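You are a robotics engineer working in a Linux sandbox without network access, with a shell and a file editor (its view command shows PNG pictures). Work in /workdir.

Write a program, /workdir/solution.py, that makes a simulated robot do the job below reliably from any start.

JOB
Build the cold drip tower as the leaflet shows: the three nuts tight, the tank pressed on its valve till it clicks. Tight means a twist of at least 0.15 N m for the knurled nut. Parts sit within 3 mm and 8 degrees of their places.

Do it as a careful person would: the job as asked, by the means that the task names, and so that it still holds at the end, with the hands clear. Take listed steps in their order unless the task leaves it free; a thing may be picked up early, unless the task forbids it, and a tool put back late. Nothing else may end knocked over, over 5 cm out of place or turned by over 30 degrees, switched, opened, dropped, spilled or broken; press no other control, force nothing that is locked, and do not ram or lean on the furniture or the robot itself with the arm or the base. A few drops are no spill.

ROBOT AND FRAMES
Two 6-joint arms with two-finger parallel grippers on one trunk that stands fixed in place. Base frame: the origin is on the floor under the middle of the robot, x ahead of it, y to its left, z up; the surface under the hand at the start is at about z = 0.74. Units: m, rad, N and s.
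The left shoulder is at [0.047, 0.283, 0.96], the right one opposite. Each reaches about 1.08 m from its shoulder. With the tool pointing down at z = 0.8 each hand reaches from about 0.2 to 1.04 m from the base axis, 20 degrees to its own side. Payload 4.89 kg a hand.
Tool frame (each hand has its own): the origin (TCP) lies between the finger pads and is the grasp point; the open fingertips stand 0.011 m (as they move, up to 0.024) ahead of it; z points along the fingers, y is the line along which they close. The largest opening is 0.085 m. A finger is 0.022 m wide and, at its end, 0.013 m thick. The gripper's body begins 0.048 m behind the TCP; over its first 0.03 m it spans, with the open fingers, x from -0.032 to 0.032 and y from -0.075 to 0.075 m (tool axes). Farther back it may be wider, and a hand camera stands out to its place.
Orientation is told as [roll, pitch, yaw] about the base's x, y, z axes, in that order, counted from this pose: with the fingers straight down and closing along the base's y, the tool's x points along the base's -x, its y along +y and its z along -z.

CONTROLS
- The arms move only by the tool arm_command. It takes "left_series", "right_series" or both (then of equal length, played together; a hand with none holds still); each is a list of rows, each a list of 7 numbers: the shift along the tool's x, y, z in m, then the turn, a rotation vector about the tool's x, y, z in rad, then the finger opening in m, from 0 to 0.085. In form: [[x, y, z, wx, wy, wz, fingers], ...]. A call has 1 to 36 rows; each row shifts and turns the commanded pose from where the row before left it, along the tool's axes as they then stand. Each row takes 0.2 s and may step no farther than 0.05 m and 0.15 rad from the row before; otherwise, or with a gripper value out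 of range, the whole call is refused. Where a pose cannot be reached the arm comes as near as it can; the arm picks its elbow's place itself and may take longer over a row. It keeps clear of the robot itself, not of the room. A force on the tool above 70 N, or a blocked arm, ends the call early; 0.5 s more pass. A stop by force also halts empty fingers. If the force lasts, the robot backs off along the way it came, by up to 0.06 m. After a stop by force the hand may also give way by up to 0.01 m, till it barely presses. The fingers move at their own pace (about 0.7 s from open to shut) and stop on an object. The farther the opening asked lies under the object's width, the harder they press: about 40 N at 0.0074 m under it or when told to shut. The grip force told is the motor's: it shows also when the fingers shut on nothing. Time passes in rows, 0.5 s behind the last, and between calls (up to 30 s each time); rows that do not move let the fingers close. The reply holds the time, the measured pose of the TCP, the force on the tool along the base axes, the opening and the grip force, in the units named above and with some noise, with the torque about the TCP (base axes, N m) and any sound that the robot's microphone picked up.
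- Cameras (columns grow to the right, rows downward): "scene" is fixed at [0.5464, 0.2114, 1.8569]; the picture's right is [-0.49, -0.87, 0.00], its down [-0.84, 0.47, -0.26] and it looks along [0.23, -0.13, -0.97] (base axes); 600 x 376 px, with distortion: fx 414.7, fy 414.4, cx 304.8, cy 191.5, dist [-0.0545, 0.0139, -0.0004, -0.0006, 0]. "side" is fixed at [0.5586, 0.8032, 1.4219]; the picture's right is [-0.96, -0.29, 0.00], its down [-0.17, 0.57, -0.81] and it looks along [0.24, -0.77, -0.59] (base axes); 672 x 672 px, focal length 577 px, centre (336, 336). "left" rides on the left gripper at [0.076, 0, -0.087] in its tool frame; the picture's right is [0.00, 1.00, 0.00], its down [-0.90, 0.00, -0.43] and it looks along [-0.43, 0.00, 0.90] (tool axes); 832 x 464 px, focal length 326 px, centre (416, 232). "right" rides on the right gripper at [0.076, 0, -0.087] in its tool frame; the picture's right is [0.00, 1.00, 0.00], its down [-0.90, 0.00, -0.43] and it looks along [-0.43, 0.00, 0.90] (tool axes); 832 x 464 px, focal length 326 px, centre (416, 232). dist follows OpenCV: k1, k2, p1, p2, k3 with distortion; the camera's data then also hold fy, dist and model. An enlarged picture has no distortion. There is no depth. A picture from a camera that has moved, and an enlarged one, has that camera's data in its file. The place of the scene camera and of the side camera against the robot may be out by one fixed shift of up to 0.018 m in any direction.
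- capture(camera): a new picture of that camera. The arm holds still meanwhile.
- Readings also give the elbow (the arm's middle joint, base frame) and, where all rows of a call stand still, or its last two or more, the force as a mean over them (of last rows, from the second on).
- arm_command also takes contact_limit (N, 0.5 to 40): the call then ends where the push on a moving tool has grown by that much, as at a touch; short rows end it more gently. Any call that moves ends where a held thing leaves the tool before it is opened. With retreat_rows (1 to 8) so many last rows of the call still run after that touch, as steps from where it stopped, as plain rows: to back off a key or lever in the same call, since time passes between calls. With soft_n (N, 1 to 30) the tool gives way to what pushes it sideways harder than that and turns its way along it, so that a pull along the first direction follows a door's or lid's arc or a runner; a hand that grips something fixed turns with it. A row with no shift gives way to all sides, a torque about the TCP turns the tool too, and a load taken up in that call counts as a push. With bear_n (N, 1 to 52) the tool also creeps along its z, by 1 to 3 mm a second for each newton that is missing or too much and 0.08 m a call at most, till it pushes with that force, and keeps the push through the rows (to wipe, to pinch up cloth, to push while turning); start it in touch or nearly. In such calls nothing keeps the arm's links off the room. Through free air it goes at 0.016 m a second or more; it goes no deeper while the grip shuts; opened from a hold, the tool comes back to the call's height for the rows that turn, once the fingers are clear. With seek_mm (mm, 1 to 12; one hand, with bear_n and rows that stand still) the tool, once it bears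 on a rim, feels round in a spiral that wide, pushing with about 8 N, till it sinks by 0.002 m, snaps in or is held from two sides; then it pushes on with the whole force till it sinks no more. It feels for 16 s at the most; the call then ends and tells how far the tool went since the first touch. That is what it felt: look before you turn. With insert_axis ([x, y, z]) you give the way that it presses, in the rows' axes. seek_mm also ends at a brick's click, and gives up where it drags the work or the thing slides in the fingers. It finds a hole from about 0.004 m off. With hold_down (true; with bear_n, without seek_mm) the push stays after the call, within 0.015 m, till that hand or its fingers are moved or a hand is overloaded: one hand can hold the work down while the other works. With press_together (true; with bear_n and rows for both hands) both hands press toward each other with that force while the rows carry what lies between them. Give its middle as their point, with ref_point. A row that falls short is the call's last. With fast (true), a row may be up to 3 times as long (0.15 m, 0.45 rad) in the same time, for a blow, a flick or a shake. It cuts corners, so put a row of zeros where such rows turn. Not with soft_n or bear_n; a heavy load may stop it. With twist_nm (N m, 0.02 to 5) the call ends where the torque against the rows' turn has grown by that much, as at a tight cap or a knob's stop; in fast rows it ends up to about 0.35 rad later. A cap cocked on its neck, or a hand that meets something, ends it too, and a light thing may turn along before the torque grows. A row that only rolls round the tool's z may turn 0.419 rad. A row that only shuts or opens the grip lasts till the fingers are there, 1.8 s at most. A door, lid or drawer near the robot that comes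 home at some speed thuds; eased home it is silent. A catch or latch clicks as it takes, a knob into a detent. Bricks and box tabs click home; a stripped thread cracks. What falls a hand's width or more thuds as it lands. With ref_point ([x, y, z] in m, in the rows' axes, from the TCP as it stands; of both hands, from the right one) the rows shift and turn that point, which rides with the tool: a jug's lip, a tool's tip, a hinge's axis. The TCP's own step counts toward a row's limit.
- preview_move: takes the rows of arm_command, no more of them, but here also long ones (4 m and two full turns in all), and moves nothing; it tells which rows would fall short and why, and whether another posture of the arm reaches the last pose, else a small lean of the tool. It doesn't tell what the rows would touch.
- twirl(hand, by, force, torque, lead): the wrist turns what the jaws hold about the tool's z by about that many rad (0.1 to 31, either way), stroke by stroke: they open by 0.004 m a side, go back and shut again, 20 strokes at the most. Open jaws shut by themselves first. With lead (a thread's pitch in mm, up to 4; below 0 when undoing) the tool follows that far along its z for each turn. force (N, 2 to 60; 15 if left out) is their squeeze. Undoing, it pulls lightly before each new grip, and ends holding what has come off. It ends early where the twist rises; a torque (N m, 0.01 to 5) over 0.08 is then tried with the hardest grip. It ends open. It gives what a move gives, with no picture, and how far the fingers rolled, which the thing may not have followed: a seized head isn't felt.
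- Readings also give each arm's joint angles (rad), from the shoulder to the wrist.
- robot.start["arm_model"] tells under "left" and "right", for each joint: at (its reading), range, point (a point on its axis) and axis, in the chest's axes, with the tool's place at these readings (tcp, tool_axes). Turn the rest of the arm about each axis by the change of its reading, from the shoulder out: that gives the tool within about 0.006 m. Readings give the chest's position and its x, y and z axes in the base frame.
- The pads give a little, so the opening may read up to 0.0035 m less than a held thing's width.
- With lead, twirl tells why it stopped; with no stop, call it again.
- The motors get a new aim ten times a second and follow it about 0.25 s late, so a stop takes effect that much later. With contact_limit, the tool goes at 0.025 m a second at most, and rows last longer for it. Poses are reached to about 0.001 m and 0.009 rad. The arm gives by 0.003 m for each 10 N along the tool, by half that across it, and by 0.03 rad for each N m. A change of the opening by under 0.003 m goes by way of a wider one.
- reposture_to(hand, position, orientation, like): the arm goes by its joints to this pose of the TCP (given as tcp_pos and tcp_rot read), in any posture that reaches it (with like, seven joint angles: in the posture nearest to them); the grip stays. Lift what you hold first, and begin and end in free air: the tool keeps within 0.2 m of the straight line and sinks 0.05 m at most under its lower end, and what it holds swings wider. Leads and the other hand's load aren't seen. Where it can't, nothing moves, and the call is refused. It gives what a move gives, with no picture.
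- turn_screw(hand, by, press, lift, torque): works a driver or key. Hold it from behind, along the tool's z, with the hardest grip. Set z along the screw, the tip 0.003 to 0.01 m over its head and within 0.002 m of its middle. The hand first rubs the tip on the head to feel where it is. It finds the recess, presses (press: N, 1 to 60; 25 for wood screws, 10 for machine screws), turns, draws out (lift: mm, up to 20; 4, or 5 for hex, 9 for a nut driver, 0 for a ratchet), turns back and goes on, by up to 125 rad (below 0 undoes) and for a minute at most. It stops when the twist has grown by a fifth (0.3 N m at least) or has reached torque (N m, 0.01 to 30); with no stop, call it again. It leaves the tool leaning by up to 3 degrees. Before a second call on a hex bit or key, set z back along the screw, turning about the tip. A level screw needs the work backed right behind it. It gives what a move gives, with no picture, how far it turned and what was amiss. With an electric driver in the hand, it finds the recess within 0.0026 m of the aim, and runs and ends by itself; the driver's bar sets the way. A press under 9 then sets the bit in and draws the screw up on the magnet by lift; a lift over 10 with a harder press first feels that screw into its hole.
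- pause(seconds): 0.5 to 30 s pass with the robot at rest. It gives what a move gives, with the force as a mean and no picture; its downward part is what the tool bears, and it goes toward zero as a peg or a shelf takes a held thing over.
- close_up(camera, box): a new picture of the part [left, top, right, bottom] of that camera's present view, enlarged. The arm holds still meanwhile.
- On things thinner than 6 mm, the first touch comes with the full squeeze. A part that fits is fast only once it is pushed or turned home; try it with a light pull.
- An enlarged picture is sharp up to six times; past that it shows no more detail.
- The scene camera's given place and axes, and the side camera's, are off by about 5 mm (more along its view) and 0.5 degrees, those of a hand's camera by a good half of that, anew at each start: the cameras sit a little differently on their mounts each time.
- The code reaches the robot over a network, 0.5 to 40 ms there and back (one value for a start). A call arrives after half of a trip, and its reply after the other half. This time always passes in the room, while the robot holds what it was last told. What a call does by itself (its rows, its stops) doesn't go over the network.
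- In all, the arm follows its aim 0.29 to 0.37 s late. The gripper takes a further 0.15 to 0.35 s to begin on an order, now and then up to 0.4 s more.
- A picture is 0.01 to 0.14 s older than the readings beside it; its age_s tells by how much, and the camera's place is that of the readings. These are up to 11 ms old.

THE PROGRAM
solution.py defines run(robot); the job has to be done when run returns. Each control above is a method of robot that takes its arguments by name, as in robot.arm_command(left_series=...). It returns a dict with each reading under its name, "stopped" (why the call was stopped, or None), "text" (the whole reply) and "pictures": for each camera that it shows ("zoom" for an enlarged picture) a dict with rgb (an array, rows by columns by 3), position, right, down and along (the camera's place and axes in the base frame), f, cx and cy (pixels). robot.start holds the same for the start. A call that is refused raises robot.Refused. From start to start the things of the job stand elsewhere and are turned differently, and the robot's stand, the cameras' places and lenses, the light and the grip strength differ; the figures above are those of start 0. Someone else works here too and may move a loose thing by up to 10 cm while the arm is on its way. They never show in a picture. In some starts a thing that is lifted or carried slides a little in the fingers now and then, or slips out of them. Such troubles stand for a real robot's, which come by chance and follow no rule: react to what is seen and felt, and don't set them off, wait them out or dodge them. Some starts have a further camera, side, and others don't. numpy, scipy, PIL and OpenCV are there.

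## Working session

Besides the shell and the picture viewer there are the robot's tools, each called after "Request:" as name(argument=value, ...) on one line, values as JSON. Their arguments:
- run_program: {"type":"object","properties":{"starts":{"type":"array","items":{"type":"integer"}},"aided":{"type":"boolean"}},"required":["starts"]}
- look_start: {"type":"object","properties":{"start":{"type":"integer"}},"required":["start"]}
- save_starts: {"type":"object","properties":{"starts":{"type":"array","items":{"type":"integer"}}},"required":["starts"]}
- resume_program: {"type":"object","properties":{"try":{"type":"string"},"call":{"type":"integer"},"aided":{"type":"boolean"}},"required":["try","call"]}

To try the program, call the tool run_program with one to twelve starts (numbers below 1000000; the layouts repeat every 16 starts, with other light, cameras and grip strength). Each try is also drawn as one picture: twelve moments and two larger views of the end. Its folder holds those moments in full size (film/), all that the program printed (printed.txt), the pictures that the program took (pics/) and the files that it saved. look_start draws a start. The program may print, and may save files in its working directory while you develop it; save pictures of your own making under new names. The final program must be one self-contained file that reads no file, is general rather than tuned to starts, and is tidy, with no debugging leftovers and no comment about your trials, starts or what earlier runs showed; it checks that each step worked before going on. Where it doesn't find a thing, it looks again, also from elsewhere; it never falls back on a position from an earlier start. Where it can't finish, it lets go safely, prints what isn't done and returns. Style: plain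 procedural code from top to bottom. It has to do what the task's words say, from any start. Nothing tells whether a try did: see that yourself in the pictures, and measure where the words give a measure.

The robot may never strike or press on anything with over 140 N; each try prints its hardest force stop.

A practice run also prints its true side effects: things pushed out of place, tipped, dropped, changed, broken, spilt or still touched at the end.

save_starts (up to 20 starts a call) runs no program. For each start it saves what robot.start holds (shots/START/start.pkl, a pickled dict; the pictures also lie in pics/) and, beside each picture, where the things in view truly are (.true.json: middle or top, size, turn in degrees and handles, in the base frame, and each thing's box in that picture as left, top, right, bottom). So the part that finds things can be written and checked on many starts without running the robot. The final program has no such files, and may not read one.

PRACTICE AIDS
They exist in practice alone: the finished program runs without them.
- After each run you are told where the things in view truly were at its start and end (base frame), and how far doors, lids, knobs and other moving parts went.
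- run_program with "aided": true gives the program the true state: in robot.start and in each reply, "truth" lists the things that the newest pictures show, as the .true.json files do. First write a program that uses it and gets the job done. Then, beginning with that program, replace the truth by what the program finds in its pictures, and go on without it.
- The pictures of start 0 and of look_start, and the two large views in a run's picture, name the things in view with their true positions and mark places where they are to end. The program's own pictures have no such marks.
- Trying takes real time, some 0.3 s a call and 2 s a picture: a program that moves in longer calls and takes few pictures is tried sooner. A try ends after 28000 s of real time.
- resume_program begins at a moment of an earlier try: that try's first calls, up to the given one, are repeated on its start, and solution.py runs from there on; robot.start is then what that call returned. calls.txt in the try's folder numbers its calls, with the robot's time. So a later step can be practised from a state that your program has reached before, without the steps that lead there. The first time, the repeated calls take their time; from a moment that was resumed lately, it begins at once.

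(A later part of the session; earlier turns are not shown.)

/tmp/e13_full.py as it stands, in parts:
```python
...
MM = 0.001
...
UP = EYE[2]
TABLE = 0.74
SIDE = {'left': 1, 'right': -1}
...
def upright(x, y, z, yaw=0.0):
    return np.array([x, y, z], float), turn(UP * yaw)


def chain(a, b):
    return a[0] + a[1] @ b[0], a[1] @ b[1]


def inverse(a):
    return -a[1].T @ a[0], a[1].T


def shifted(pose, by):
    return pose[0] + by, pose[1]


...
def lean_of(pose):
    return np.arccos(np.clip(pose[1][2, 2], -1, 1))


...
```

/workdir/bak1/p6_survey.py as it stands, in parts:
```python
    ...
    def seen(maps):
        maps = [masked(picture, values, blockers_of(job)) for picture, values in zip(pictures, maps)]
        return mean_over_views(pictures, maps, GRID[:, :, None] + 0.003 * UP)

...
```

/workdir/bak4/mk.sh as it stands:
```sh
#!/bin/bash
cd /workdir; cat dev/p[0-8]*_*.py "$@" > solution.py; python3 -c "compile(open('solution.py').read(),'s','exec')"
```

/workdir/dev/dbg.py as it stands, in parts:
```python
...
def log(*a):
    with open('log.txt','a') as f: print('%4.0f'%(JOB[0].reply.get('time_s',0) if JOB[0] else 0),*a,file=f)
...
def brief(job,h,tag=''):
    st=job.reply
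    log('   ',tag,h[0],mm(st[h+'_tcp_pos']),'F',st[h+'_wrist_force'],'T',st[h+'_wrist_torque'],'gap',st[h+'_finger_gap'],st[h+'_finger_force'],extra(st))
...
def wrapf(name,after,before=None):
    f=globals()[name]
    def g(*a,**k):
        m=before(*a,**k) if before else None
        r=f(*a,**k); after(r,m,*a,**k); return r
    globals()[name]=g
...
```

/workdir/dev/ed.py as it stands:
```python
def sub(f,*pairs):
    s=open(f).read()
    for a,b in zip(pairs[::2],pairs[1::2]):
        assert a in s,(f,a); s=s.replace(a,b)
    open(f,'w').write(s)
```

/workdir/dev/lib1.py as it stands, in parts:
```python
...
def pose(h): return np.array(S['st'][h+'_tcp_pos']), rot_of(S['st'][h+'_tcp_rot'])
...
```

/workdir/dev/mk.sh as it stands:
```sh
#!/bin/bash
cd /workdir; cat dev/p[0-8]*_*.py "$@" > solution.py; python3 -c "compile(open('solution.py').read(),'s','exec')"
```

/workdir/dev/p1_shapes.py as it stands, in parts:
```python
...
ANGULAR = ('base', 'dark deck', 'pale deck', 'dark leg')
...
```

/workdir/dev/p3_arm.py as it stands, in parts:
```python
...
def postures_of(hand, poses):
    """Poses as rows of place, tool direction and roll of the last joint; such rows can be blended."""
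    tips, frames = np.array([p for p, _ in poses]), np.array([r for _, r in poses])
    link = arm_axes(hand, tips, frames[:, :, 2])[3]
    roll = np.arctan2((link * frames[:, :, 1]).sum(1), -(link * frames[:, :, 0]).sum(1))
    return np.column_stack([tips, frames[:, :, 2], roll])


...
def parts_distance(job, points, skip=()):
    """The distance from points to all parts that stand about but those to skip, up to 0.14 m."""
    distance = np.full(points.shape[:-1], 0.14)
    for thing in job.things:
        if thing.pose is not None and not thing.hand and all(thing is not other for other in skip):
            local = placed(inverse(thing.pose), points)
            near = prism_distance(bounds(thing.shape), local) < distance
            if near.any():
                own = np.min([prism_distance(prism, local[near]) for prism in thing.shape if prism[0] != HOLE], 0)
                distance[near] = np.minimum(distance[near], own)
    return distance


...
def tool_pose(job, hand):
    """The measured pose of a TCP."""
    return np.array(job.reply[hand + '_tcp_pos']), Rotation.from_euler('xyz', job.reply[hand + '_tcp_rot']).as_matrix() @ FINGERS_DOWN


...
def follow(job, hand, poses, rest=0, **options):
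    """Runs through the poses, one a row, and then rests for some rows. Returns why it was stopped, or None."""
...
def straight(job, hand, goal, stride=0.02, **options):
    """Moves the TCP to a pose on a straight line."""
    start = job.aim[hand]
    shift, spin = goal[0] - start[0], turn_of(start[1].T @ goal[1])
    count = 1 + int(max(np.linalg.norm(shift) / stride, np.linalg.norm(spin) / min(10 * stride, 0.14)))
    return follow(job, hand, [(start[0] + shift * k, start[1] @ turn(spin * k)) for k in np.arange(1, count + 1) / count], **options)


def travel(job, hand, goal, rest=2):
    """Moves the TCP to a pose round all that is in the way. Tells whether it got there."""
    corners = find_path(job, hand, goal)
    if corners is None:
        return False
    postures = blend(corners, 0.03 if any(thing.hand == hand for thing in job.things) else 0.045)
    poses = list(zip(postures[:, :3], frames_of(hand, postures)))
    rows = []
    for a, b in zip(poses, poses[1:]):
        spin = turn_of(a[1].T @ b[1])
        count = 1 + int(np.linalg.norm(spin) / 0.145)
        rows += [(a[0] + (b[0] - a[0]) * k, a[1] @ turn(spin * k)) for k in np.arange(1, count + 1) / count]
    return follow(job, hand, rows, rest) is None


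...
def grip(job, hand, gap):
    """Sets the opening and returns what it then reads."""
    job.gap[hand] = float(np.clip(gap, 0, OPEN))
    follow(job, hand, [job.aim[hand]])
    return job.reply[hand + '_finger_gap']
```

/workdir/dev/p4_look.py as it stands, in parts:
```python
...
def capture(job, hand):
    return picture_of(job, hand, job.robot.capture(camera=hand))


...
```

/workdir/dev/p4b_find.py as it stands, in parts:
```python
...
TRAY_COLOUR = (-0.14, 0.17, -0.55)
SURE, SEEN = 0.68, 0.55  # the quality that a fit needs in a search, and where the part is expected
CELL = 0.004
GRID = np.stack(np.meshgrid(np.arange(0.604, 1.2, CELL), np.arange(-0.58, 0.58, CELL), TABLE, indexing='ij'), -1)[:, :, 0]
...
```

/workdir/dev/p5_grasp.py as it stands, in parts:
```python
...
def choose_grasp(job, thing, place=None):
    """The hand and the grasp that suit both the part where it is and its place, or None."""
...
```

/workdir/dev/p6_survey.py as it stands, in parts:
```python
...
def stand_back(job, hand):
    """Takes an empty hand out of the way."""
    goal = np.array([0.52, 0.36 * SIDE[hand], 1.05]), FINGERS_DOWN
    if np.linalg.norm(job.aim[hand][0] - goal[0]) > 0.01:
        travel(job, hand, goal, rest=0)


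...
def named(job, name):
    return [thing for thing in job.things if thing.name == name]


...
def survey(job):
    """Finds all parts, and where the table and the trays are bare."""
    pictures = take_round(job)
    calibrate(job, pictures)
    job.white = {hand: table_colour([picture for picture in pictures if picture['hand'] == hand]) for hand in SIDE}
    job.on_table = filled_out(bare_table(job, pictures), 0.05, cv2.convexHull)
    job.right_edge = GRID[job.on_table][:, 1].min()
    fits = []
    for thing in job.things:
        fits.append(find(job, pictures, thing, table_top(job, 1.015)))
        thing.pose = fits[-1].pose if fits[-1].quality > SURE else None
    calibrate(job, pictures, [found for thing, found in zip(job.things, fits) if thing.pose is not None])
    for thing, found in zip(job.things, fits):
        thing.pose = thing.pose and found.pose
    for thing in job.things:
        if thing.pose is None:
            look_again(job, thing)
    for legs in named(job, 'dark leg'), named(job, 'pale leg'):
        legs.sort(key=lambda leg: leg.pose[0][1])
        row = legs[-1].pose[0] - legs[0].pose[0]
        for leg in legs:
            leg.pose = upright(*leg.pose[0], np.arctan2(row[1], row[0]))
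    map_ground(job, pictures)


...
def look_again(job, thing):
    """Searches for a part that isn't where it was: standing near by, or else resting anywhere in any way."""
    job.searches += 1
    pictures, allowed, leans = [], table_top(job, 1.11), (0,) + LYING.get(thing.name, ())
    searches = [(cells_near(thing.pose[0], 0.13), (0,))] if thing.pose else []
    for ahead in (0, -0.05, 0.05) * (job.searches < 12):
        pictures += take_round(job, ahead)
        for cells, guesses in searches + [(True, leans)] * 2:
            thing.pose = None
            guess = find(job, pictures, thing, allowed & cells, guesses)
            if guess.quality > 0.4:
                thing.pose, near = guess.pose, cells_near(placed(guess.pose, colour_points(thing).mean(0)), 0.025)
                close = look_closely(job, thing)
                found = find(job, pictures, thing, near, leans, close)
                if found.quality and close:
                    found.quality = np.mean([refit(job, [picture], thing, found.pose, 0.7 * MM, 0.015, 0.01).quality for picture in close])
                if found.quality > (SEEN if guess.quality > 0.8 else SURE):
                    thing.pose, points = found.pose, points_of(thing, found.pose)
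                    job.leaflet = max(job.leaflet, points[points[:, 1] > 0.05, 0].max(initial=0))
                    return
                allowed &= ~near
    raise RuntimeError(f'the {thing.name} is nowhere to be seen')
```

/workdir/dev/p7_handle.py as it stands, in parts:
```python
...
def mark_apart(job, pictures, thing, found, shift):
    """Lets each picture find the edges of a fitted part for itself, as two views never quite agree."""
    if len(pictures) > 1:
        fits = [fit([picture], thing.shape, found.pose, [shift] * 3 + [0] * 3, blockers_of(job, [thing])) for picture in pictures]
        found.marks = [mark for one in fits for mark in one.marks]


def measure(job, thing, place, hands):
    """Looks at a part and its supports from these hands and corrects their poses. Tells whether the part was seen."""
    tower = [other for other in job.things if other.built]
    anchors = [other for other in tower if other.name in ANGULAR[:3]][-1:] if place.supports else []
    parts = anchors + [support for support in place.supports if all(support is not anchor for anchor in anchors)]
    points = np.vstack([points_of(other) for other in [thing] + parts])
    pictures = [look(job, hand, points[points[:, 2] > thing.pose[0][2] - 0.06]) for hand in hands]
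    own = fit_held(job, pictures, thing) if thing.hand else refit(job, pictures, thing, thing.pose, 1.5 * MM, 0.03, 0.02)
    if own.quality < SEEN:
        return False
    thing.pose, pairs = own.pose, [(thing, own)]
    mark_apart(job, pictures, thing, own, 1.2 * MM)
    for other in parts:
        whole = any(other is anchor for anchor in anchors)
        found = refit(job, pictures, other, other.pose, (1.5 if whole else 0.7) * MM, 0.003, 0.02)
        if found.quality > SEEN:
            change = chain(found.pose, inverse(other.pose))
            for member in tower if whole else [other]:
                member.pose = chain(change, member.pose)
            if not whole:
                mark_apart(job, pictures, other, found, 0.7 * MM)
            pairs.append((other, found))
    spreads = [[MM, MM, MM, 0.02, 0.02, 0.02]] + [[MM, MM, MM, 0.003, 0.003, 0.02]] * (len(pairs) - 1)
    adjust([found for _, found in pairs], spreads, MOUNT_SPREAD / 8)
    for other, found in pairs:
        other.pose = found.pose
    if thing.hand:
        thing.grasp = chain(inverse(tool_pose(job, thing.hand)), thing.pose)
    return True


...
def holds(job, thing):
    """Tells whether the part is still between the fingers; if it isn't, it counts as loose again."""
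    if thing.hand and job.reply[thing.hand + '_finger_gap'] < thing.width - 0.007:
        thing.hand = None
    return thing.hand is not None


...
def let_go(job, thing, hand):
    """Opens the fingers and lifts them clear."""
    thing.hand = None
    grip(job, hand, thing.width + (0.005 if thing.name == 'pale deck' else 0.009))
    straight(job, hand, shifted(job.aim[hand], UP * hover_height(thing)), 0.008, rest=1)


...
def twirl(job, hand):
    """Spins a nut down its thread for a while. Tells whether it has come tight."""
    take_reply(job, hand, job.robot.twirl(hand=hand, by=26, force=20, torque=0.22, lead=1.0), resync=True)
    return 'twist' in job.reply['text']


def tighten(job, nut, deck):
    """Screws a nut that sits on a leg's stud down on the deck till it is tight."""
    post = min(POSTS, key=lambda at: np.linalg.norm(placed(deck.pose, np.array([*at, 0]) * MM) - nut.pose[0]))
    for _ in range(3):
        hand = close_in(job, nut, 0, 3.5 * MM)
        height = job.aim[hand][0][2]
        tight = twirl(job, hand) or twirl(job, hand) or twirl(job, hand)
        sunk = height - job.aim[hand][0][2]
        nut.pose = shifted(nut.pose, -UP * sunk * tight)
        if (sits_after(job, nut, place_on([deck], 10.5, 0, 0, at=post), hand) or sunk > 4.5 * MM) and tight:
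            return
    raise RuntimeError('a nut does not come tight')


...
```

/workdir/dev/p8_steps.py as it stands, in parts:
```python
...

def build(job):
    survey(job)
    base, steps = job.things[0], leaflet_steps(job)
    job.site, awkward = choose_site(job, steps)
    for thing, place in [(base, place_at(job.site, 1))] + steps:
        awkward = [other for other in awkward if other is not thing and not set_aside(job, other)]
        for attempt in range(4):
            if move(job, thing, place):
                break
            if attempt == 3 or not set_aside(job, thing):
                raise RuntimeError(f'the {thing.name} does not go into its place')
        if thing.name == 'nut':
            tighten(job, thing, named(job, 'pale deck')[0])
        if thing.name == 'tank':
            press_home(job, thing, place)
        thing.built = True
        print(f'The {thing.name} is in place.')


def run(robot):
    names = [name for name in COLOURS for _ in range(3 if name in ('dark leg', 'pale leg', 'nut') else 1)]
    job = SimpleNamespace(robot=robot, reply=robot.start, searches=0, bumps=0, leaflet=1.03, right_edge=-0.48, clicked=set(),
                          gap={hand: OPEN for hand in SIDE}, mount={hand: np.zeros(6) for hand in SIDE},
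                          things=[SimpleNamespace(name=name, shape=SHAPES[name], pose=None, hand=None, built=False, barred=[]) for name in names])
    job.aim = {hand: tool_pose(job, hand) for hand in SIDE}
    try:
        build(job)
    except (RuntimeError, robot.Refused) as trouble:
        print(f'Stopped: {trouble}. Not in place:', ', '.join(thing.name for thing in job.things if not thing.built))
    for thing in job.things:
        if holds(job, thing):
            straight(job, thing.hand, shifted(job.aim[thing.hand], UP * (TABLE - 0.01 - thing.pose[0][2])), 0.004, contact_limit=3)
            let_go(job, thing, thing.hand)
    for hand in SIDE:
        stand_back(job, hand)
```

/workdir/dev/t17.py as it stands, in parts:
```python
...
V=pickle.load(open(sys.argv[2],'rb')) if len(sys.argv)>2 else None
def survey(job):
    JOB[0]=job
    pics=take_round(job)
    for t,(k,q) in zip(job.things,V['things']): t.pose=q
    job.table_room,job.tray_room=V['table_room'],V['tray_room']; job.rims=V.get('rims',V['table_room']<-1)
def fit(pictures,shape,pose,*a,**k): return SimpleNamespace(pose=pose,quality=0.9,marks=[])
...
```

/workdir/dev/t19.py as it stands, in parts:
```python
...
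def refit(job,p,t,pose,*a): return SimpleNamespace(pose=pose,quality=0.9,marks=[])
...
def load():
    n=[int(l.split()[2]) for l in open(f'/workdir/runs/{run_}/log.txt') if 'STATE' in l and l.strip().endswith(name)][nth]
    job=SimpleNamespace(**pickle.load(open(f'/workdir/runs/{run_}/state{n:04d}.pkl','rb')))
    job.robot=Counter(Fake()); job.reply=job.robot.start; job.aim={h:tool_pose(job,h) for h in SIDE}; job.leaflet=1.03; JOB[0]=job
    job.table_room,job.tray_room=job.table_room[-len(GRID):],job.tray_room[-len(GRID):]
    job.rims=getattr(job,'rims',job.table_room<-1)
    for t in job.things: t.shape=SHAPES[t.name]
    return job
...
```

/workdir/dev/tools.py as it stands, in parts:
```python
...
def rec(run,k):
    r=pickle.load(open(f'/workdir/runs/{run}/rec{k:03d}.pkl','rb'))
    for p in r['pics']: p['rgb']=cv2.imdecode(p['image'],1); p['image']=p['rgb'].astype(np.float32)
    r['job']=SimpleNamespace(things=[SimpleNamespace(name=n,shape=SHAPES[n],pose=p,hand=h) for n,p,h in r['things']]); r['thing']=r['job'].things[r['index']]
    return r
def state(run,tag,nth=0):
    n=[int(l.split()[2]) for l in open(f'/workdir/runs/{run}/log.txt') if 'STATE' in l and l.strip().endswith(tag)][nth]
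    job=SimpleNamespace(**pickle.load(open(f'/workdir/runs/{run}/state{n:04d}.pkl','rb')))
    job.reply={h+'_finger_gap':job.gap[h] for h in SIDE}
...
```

```bash
cd /workdir/dev; python3 - <<'EOF'
from ed import sub
sub('p3_arm.py',
'''    return follow(job, hand, rows, rest) is None
''',
'''    stopped = follow(job, hand, rows, rest)
    if stopped and ('limit' in stopped or 'blocked' in stopped or np.linalg.norm(job.reply[hand + '_wrist_force']) > 25):
        job.bumps += 1
        if job.bumps == 3:
            raise RuntimeError('the arm keeps meeting something unseen')
    return stopped is None
''')
sub('p7_handle.py',
'''def tighten(job, nut, deck):''',
'''def roll(job, hand, angle, wait=0, **options):
    """Waits for some rows and then turns the tool about its z. Returns why it was stopped, or None."""
    angles = [0] * wait + list(np.linspace(0, angle, 2 + int(abs(angle) / 0.14))[1:])
    follow(job, hand, [chain(job.aim[hand], upright(0, 0, 0, part)) for part in angles], rest=1, **options)
    if options:
        job.aim[hand] = tool_pose(job, hand)
    return job.reply['stopped']


def make_snug(job, nut, hand):
    """A nut drags its leg round in the play of the socket: turns both back, then the nut home under a push that holds the leg."""
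    for stroke in range(4):
        grip(job, hand, nut.width + 0.01)
        roll(job, hand, -1.2 - postures_of(hand, [job.aim[hand]])[0, 6])
        grip(job, hand, nut.width - 0.011)
        if stroke == 0:
            roll(job, hand, -0.11)
        if roll(job, hand, 2.4, wait=4, bear_n=10, twist_nm=0.06):
            break
    grip(job, hand, nut.width + 0.01)


def tighten(job, nut, deck):''',
'''        tight = twirl(job, hand) or twirl(job, hand) or twirl(job, hand)
        sunk = height - job.aim[hand][0][2]
''','''        tight = twirl(job, hand) or twirl(job, hand)
        if not tight:
            make_snug(job, nut, hand)
            tight = twirl(job, hand)
        sunk = min(height - job.aim[hand][0][2], 6.5 * MM)
''')
sub('p8_steps.py',
'''def run(robot):''','''def clear_hands(job):
    """Sets down what is still held and takes both hands away."""
    for thing in job.things:
        if holds(job, thing):
            straight(job, thing.hand, shifted(job.aim[thing.hand], UP * (TABLE - 0.01 - thing.pose[0][2])), 0.004, contact_limit=3)
            let_go(job, thing, thing.hand)
    for hand in SIDE:
        stand_back(job, hand)


def run(robot):''',
'''    try:
        build(job)
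    except (RuntimeError, robot.Refused) as trouble:
        print(f'Stopped: {trouble}. Not in place:', ', '.join(thing.name for thing in job.things if not thing.built))
    for thing in job.things:
        if holds(job, thing):
            straight(job, thing.hand, shifted(job.aim[thing.hand], UP * (TABLE - 0.01 - thing.pose[0][2])), 0.004, contact_limit=3)
            let_go(job, thing, thing.hand)
    for hand in SIDE:
        stand_back(job, hand)
''','''    for work in build, clear_hands:
        try:
            work(job)
        except (RuntimeError, robot.Refused) as trouble:
            print(f'Stopped: {trouble}. Not in place:', ', '.join(thing.name for thing in job.things if not thing.built))
''')
sub('p6_survey.py',
'''    for thing in job.things:
        if thing.pose is None:
            look_again(job, thing)
''','''    for thing, found in zip(job.things, fits):
        if found.quality < PLAIN:
            look_again(job, thing)
''',
'''if found.quality > (SEEN if guess.quality > 0.8 else SURE):''','''if found.quality > (SEEN if guess.quality > PLAIN else SURE):''',
'''points[points[:, 1] > 0.05, 0].max(initial=0))''','''points[points[:, 1] > 0.05, 0].max(initial=0) + 0.03)''')
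sub('p4b_find.py','''SURE, SEEN = 0.68, 0.55  # the quality that a fit needs in a search, and where the part is expected''',
'''PLAIN, SURE, SEEN = 0.8, 0.68, 0.55  # the quality that a fit needs: from afar, from close by, and where the part is expected''')
sub('t17.py',"job.rims=V.get(","job.right_edge=GRID[V['on_table']][:,1].min(); job.rims=V.get(")
sub('t19.py',"job.leaflet=1.03;","job.leaflet=1.03; job.bumps=0; job.right_edge=GRID[job.on_table][:,1].min();")
EOF
cat > t30.py <<'EOF'
# wide retry of supports in recorded measures
import sys
exec(open('/workdir/dev/tools.py').read())
import re
for run in sys.argv[1:]:
    for f in sorted(glob.glob(f'/workdir/runs/{run}/rec*.pkl')):
        k=int(f[-7:-4]); r=rec(run,k); job=r['job']; thing=r['thing']
        if thing.name not in ('nut','pale leg','pale deck','dark deck'): continue
        for t,p in zip(job.things,r['before']):
            if t is not thing: t.pose=p
        sup={'nut':'pale leg','pale leg':'dark leg','pale deck':'pale leg','dark deck':'dark leg'}[thing.name]
        legs=sorted([t for t in job.things if t.name==sup],key=lambda t:np.linalg.norm((t.pose[0]-thing.pose[0])[:2]))[:3 if 'deck' in thing.name else 1]
        anchor=[t for t in job.things if t.name=={'nut':'pale deck','pale leg':'dark deck','pale deck':'dark deck','dark deck':'base'}[thing.name]][0]
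        a=refit(job,r['pics'],anchor,anchor.pose,1.5*MM,0.003,0.02)
        if a.quality>SEEN:
            ch=chain(a.pose,inverse(anchor.pose))
            for t in job.things:
                if t is not thing and np.linalg.norm((t.pose[0]-anchor.pose[0])[:2])<0.075: t.pose=chain(ch,t.pose)
        for leg in legs:
            n=refit(job,r['pics'],leg,leg.pose,0.7*MM,0.003,0.02)
            if n.quality<0.85:
                w=refit(job,r['pics'],leg,leg.pose,2*MM,0.003,0.02)
                if w.quality>n.quality+0.03 or n.quality<0.65: print(run,k,thing.name,'anchor %.2f'%a.quality,'narrow %.2f wide %.2f'%(n.quality,w.quality),((w.pose[0]-n.pose[0])*1000).round(1),flush=True)
EOF
cd /workdir; (timeout 560 python3 dev/t30.py 029_start179 029_start176 029_start177 > /tmp/a.txt 2>&1 &  timeout 560 python3 dev/t30.py 029_start180 029_start181 029_start182 > /tmp/b.txt 2>&1; wait); cat /tmp/a.txt /tmp/b.txt | head -90
```

```text
029_start179 1 nut anchor 0.00 narrow 0.00 wide 0.00 [0. 0. 0.]
029_start179 2 nut anchor 0.00 narrow 0.00 wide 0.00 [0. 0. 0.]
029_start179 21 dark deck anchor 0.84 narrow 0.78 wide 0.85 [-0.5 -0.1  0.1]
029_start179 33 pale leg anchor 0.85 narrow 0.00 wide 0.00 [0. 0. 0.]
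029_start179 46 nut anchor 0.81 narrow 0.00 wide 0.00 [0. 0. 0.]
029_start179 47 nut anchor 0.80 narrow 0.74 wide 0.91 [-0.4  2.7  0.2]
029_start179 48 nut anchor 0.84 narrow 0.62 wide 0.94 [-0.8  3.7  0.2]
029_start179 49 nut anchor 0.80 narrow 0.71 wide 0.96 [-1.2  2.3  0.9]
029_start179 50 nut anchor 0.85 narrow 0.71 wide 0.91 [-1.3  2.3  0.4]
029_start179 51 nut anchor 0.78 narrow 0.58 wide 0.79 [-1.1  3.5  0.8]
029_start179 53 nut anchor 0.78 narrow 0.63 wide 0.92 [-2.2  2.3  1. ]
029_start179 54 nut anchor 0.82 narrow 0.73 wide 0.96 [-2.5  2.1  1.6]
029_start179 55 nut anchor 0.78 narrow 0.63 wide 0.83 [-1.6  2.4 -0.7]
029_start179 56 nut anchor 0.80 narrow 0.54 wide 0.86 [-1.8  3.8 -0.9]
029_start179 57 nut anchor 0.83 narrow 0.58 wide 0.84 [-3.5  3.7  3.1]
029_start179 58 nut anchor 0.78 narrow 0.65 wide 0.80 [-2.1  3.6  0.8]
029_start179 59 nut anchor 0.84 narrow 0.61 wide 0.82 [-2.4  3.1 -1.6]
029_start179 60 nut anchor 0.78 narrow 0.60 wide 0.82 [-2.9  3.2  1.5]
029_start179 61 nut anchor 0.85 narrow 0.63 wide 0.75 [-1.9  3.4  2.8]
029_start179 62 nut anchor 0.84 narrow 0.66 wide 0.82 [-1.8  3.6  1.1]
029_start179 63 nut anchor 0.79 narrow 0.70 wide 0.82 [-3.1  2.5 -1.4]
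029_start179 64 nut anchor 0.00 narrow 0.00 wide 0.00 [0. 0. 0.]
029_start179 65 nut anchor 0.00 narrow 0.00 wide 0.00 [0. 0. 0.]
029_start179 67 nut anchor 0.82 narrow 0.70 wide 0.84 [-3.1  2.8  0.9]
029_start179 68 nut anchor 0.77 narrow 0.76 wide 0.83 [-3.9  2.7  1.2]
029_start179 69 nut anchor 0.89 narrow 0.63 wide 0.88 [-3.7  3.   1. ]
029_start179 73 nut anchor 0.86 narrow 0.74 wide 0.80 [-5.4  2.1  1.8]
029_start179 74 nut anchor 0.92 narrow 0.76 wide 0.89 [-0.8 -0.1  0.2]
029_start176 1 nut anchor 0.00 narrow 0.00 wide 0.00 [0. 0. 0.]
029_start176 2 nut anchor 0.00 narrow 0.00 wide 0.00 [0. 0. 0.]
029_start176 35 pale leg anchor 0.91 narrow 0.84 wide 0.88 [-0.2  0.1  0.2]
029_start176 40 pale deck anchor 1.00 narrow 0.84 wide 0.93 [ 0.2  0.2 -0.3]
029_start176 44 nut anchor 0.79 narrow 0.75 wide 0.92 [ 0.2  0.1 -0. ]
029_start177 30 pale leg anchor 0.00 narrow 0.00 wide 0.00 [0. 0. 0.]
029_start177 31 pale leg anchor 0.00 narrow 0.00 wide 0.00 [0. 0. 0.]
029_start177 47 nut anchor 0.88 narrow 0.00 wide 0.00 [0. 0. 0.]
029_start180 16 dark deck anchor 0.94 narrow 0.00 wide 0.00 [0. 0. 0.]
029_start180 29 pale leg anchor 0.00 narrow 0.00 wide 0.00 [0. 0. 0.]
029_start180 30 pale leg anchor 0.00 narrow 0.00 wide 0.00 [0. 0. 0.]
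029_start180 40 pale deck anchor 1.00 narrow 0.84 wide 0.88 [ 0.3 -0.1 -0.2]
029_start181 30 pale leg anchor 0.85 narrow 0.00 wide 0.00 [0. 0. 0.]
029_start181 43 nut anchor 0.90 narrow 0.00 wide 0.00 [0. 0. 0.]
029_start181 44 nut anchor 0.80 narrow 0.82 wide 0.88 [ 2.   1.  -1.4]
029_start182 38 pale deck anchor 0.97 narrow 0.72 wide 0.81 [-0. -0. -1.]
```

```bash
cd /workdir/dev; python3 - <<'EOF'
from ed import sub
sub('p7_handle.py',
'''def measure(job, thing, place, hands):
    """Looks at a part and its supports from these hands and corrects their poses. Tells whether the part was seen."""
    tower = [other for other in job.things if other.built]
    anchors = [other for other in tower if other.name in ANGULAR[:3]][-1:] if place.supports else []
    parts = anchors + [support for support in place.supports if all(support is not anchor for anchor in anchors)]
''','''def correct(job, thing, pose, with_tower):
    """Gives a part a new pose; the poses of the whole tower may go along with it."""
    change = chain(pose, inverse(thing.pose))
    for other in job.things:
        if other is thing or with_tower and other.built:
            other.pose = chain(change, other.pose)


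def measure(job, thing, place, hands):
    """Looks at a part, its supports and the tower's top floor from these hands, and corrects their poses.

    Tells whether the part was seen.
    """
    floor = ([None] + [other for other in job.things if other.built and other.name in ANGULAR[:3]])[-1]
    parts = [floor] + [support for support in place.supports if support is not floor] if place.supports else []
''',
'''        whole = any(other is anchor for anchor in anchors)
        found = refit(job, pictures, other, other.pose, (1.5 if whole else 0.7) * MM, 0.003, 0.02)
        if found.quality > SEEN:
            change = chain(found.pose, inverse(other.pose))
            for member in tower if whole else [other]:
                member.pose = chain(change, member.pose)
            if not whole:
                mark_apart(job, pictures, other, found, 0.7 * MM)
            pairs.append((other, found))
''','''        found = refit(job, pictures, other, other.pose, (1.5 if other is floor else 0.7) * MM, 0.003, 0.02)
        if found.quality < PLAIN:
            wider = refit(job, pictures, other, other.pose, 2 * MM, 0.003, 0.02)
            found = wider if wider.quality > found.quality + 0.1 else found
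        if found.quality > SEEN:
            correct(job, other, found.pose, other is floor)
            if other is not floor:
                mark_apart(job, pictures, other, found, 0.7 * MM)
            pairs.append((other, found))
''',
'''    for other, found in pairs:
        other.pose = found.pose
''','''    for other, found in pairs:
        correct(job, other, found.pose, other is floor)
''')
EOF
cat > x1.py <<'EOF'


def yaws(job):
    tr=job.robot.capture(camera='scene').get('truth',[])
    return ' '.join('%s%.0f:%.0f'%(t['name'][0]+t['name'].split()[-1][0],t['centre'][1]*1000,t['yaw']) for t in tr if any(k in t['name'] for k in ('leg','pale deck','base')) and (abs(t['centre'][1]-LEGY[0])<0.02 or 'base' in t['name']))
LEGY=[0]
def _t0(job,nut,deck): LEGY[0]=nut.pose[0][1]; log('== TIGHTEN',yaws(job))
wrapf('tighten',lambda r,m,job,*a:log('  => tight',yaws(job)),_t0)
wrapf('make_snug',lambda r,m,job,*a:log('  snug',yaws(job)),lambda job,*a:log('  before snug',yaws(job)))
def _roll(r,m,job,hand,angle,**k):
    if k: brief(job,hand,'rolled %.2f'%(postures_of(hand,[job.aim[hand]])[0,6]-m))
wrapf('roll',_roll,lambda job,hand,*a,**k:postures_of(hand,[job.aim[hand]])[0,6])
wrapf('press_home',lambda r,m,job,t,p:log('  clicked',job.clicked))
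EOF
cd /workdir; dev/mk.sh dev/dbg.py dev/x1.py; cat > dev/t31.py <<'EOF'
exec(open('/workdir/dev/tools.py').read())
job=state('029_start188','base'); job.right_edge=GRID[job.on_table][:,1].min()
nuts=named(job,'nut'); print([n.pose[0].round(3) for n in nuts], job.site[0], job.right_edge)
bad=min(nuts,key=lambda n:n.pose[0][1]); bad.pose=upright(1.027,0.065,TABLE)
for lf in (1.03,1.039,1.069):
    job.leaflet=lf
    c=choose_grasp(job,bad); print(lf,c and (c[0],np.degrees(lean_of((0,-c[1].pose[1])))))
EOF
python3 dev/t31.py; timeout 500 python3 dev/t17.py 7 /workdir/runs/029_start176/survey.pkl | tail -22
```

```text
[array([ 0.856, -0.099,  0.74 ]), array([0.875, 0.131, 0.74 ]), array([ 0.658, -0.585,  0.745])] [0.76  0.068 0.74 ] -0.58
1.03 None
1.039 ('left', np.float64(29.999999999999993))
1.069 ('left', np.float64(29.999999999999993))
 383   hover True p90 p90 d [0.0 0.0 0.0] l0.0 
 390   pick True left tilt 45 w62  gap 0.060200000000000004 0.0
 407   STATE 323 nut
 407 == MOVE nut [724.0 488.0 745.0] y74.9 l0.0 to [828.1 80.0 972.0] y180.0 l0.0
 415   hover True n90 n90 d [0.0 0.0 0.0] l0.0 
 422   pick True left tilt 15 w24  gap 0.022 0.0
 437 == TIGHTEN 
 479 END cpu 25
The base is in place.
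The carafe is in place.
The dark leg is in place.
The dark leg is in place.
The dark leg is in place.
The dark deck is in place.
The cup is in place.
The sieve is in place.
The plate is in place.
The pale leg is in place.
The pale leg is in place.
The pale leg is in place.
The pale deck is in place.
Stopped: a nut does not come tight. Not in place: tank, lid, valve, nut, nut, nut
```

```bash
cd /workdir; sed -i 's/max(initial=0) + 0.03)/max(initial=0) + 0.01)/' dev/p6_survey.py; dev/mk.sh dev/dbg.py dev/x1.py
```

```text
(no output)
```

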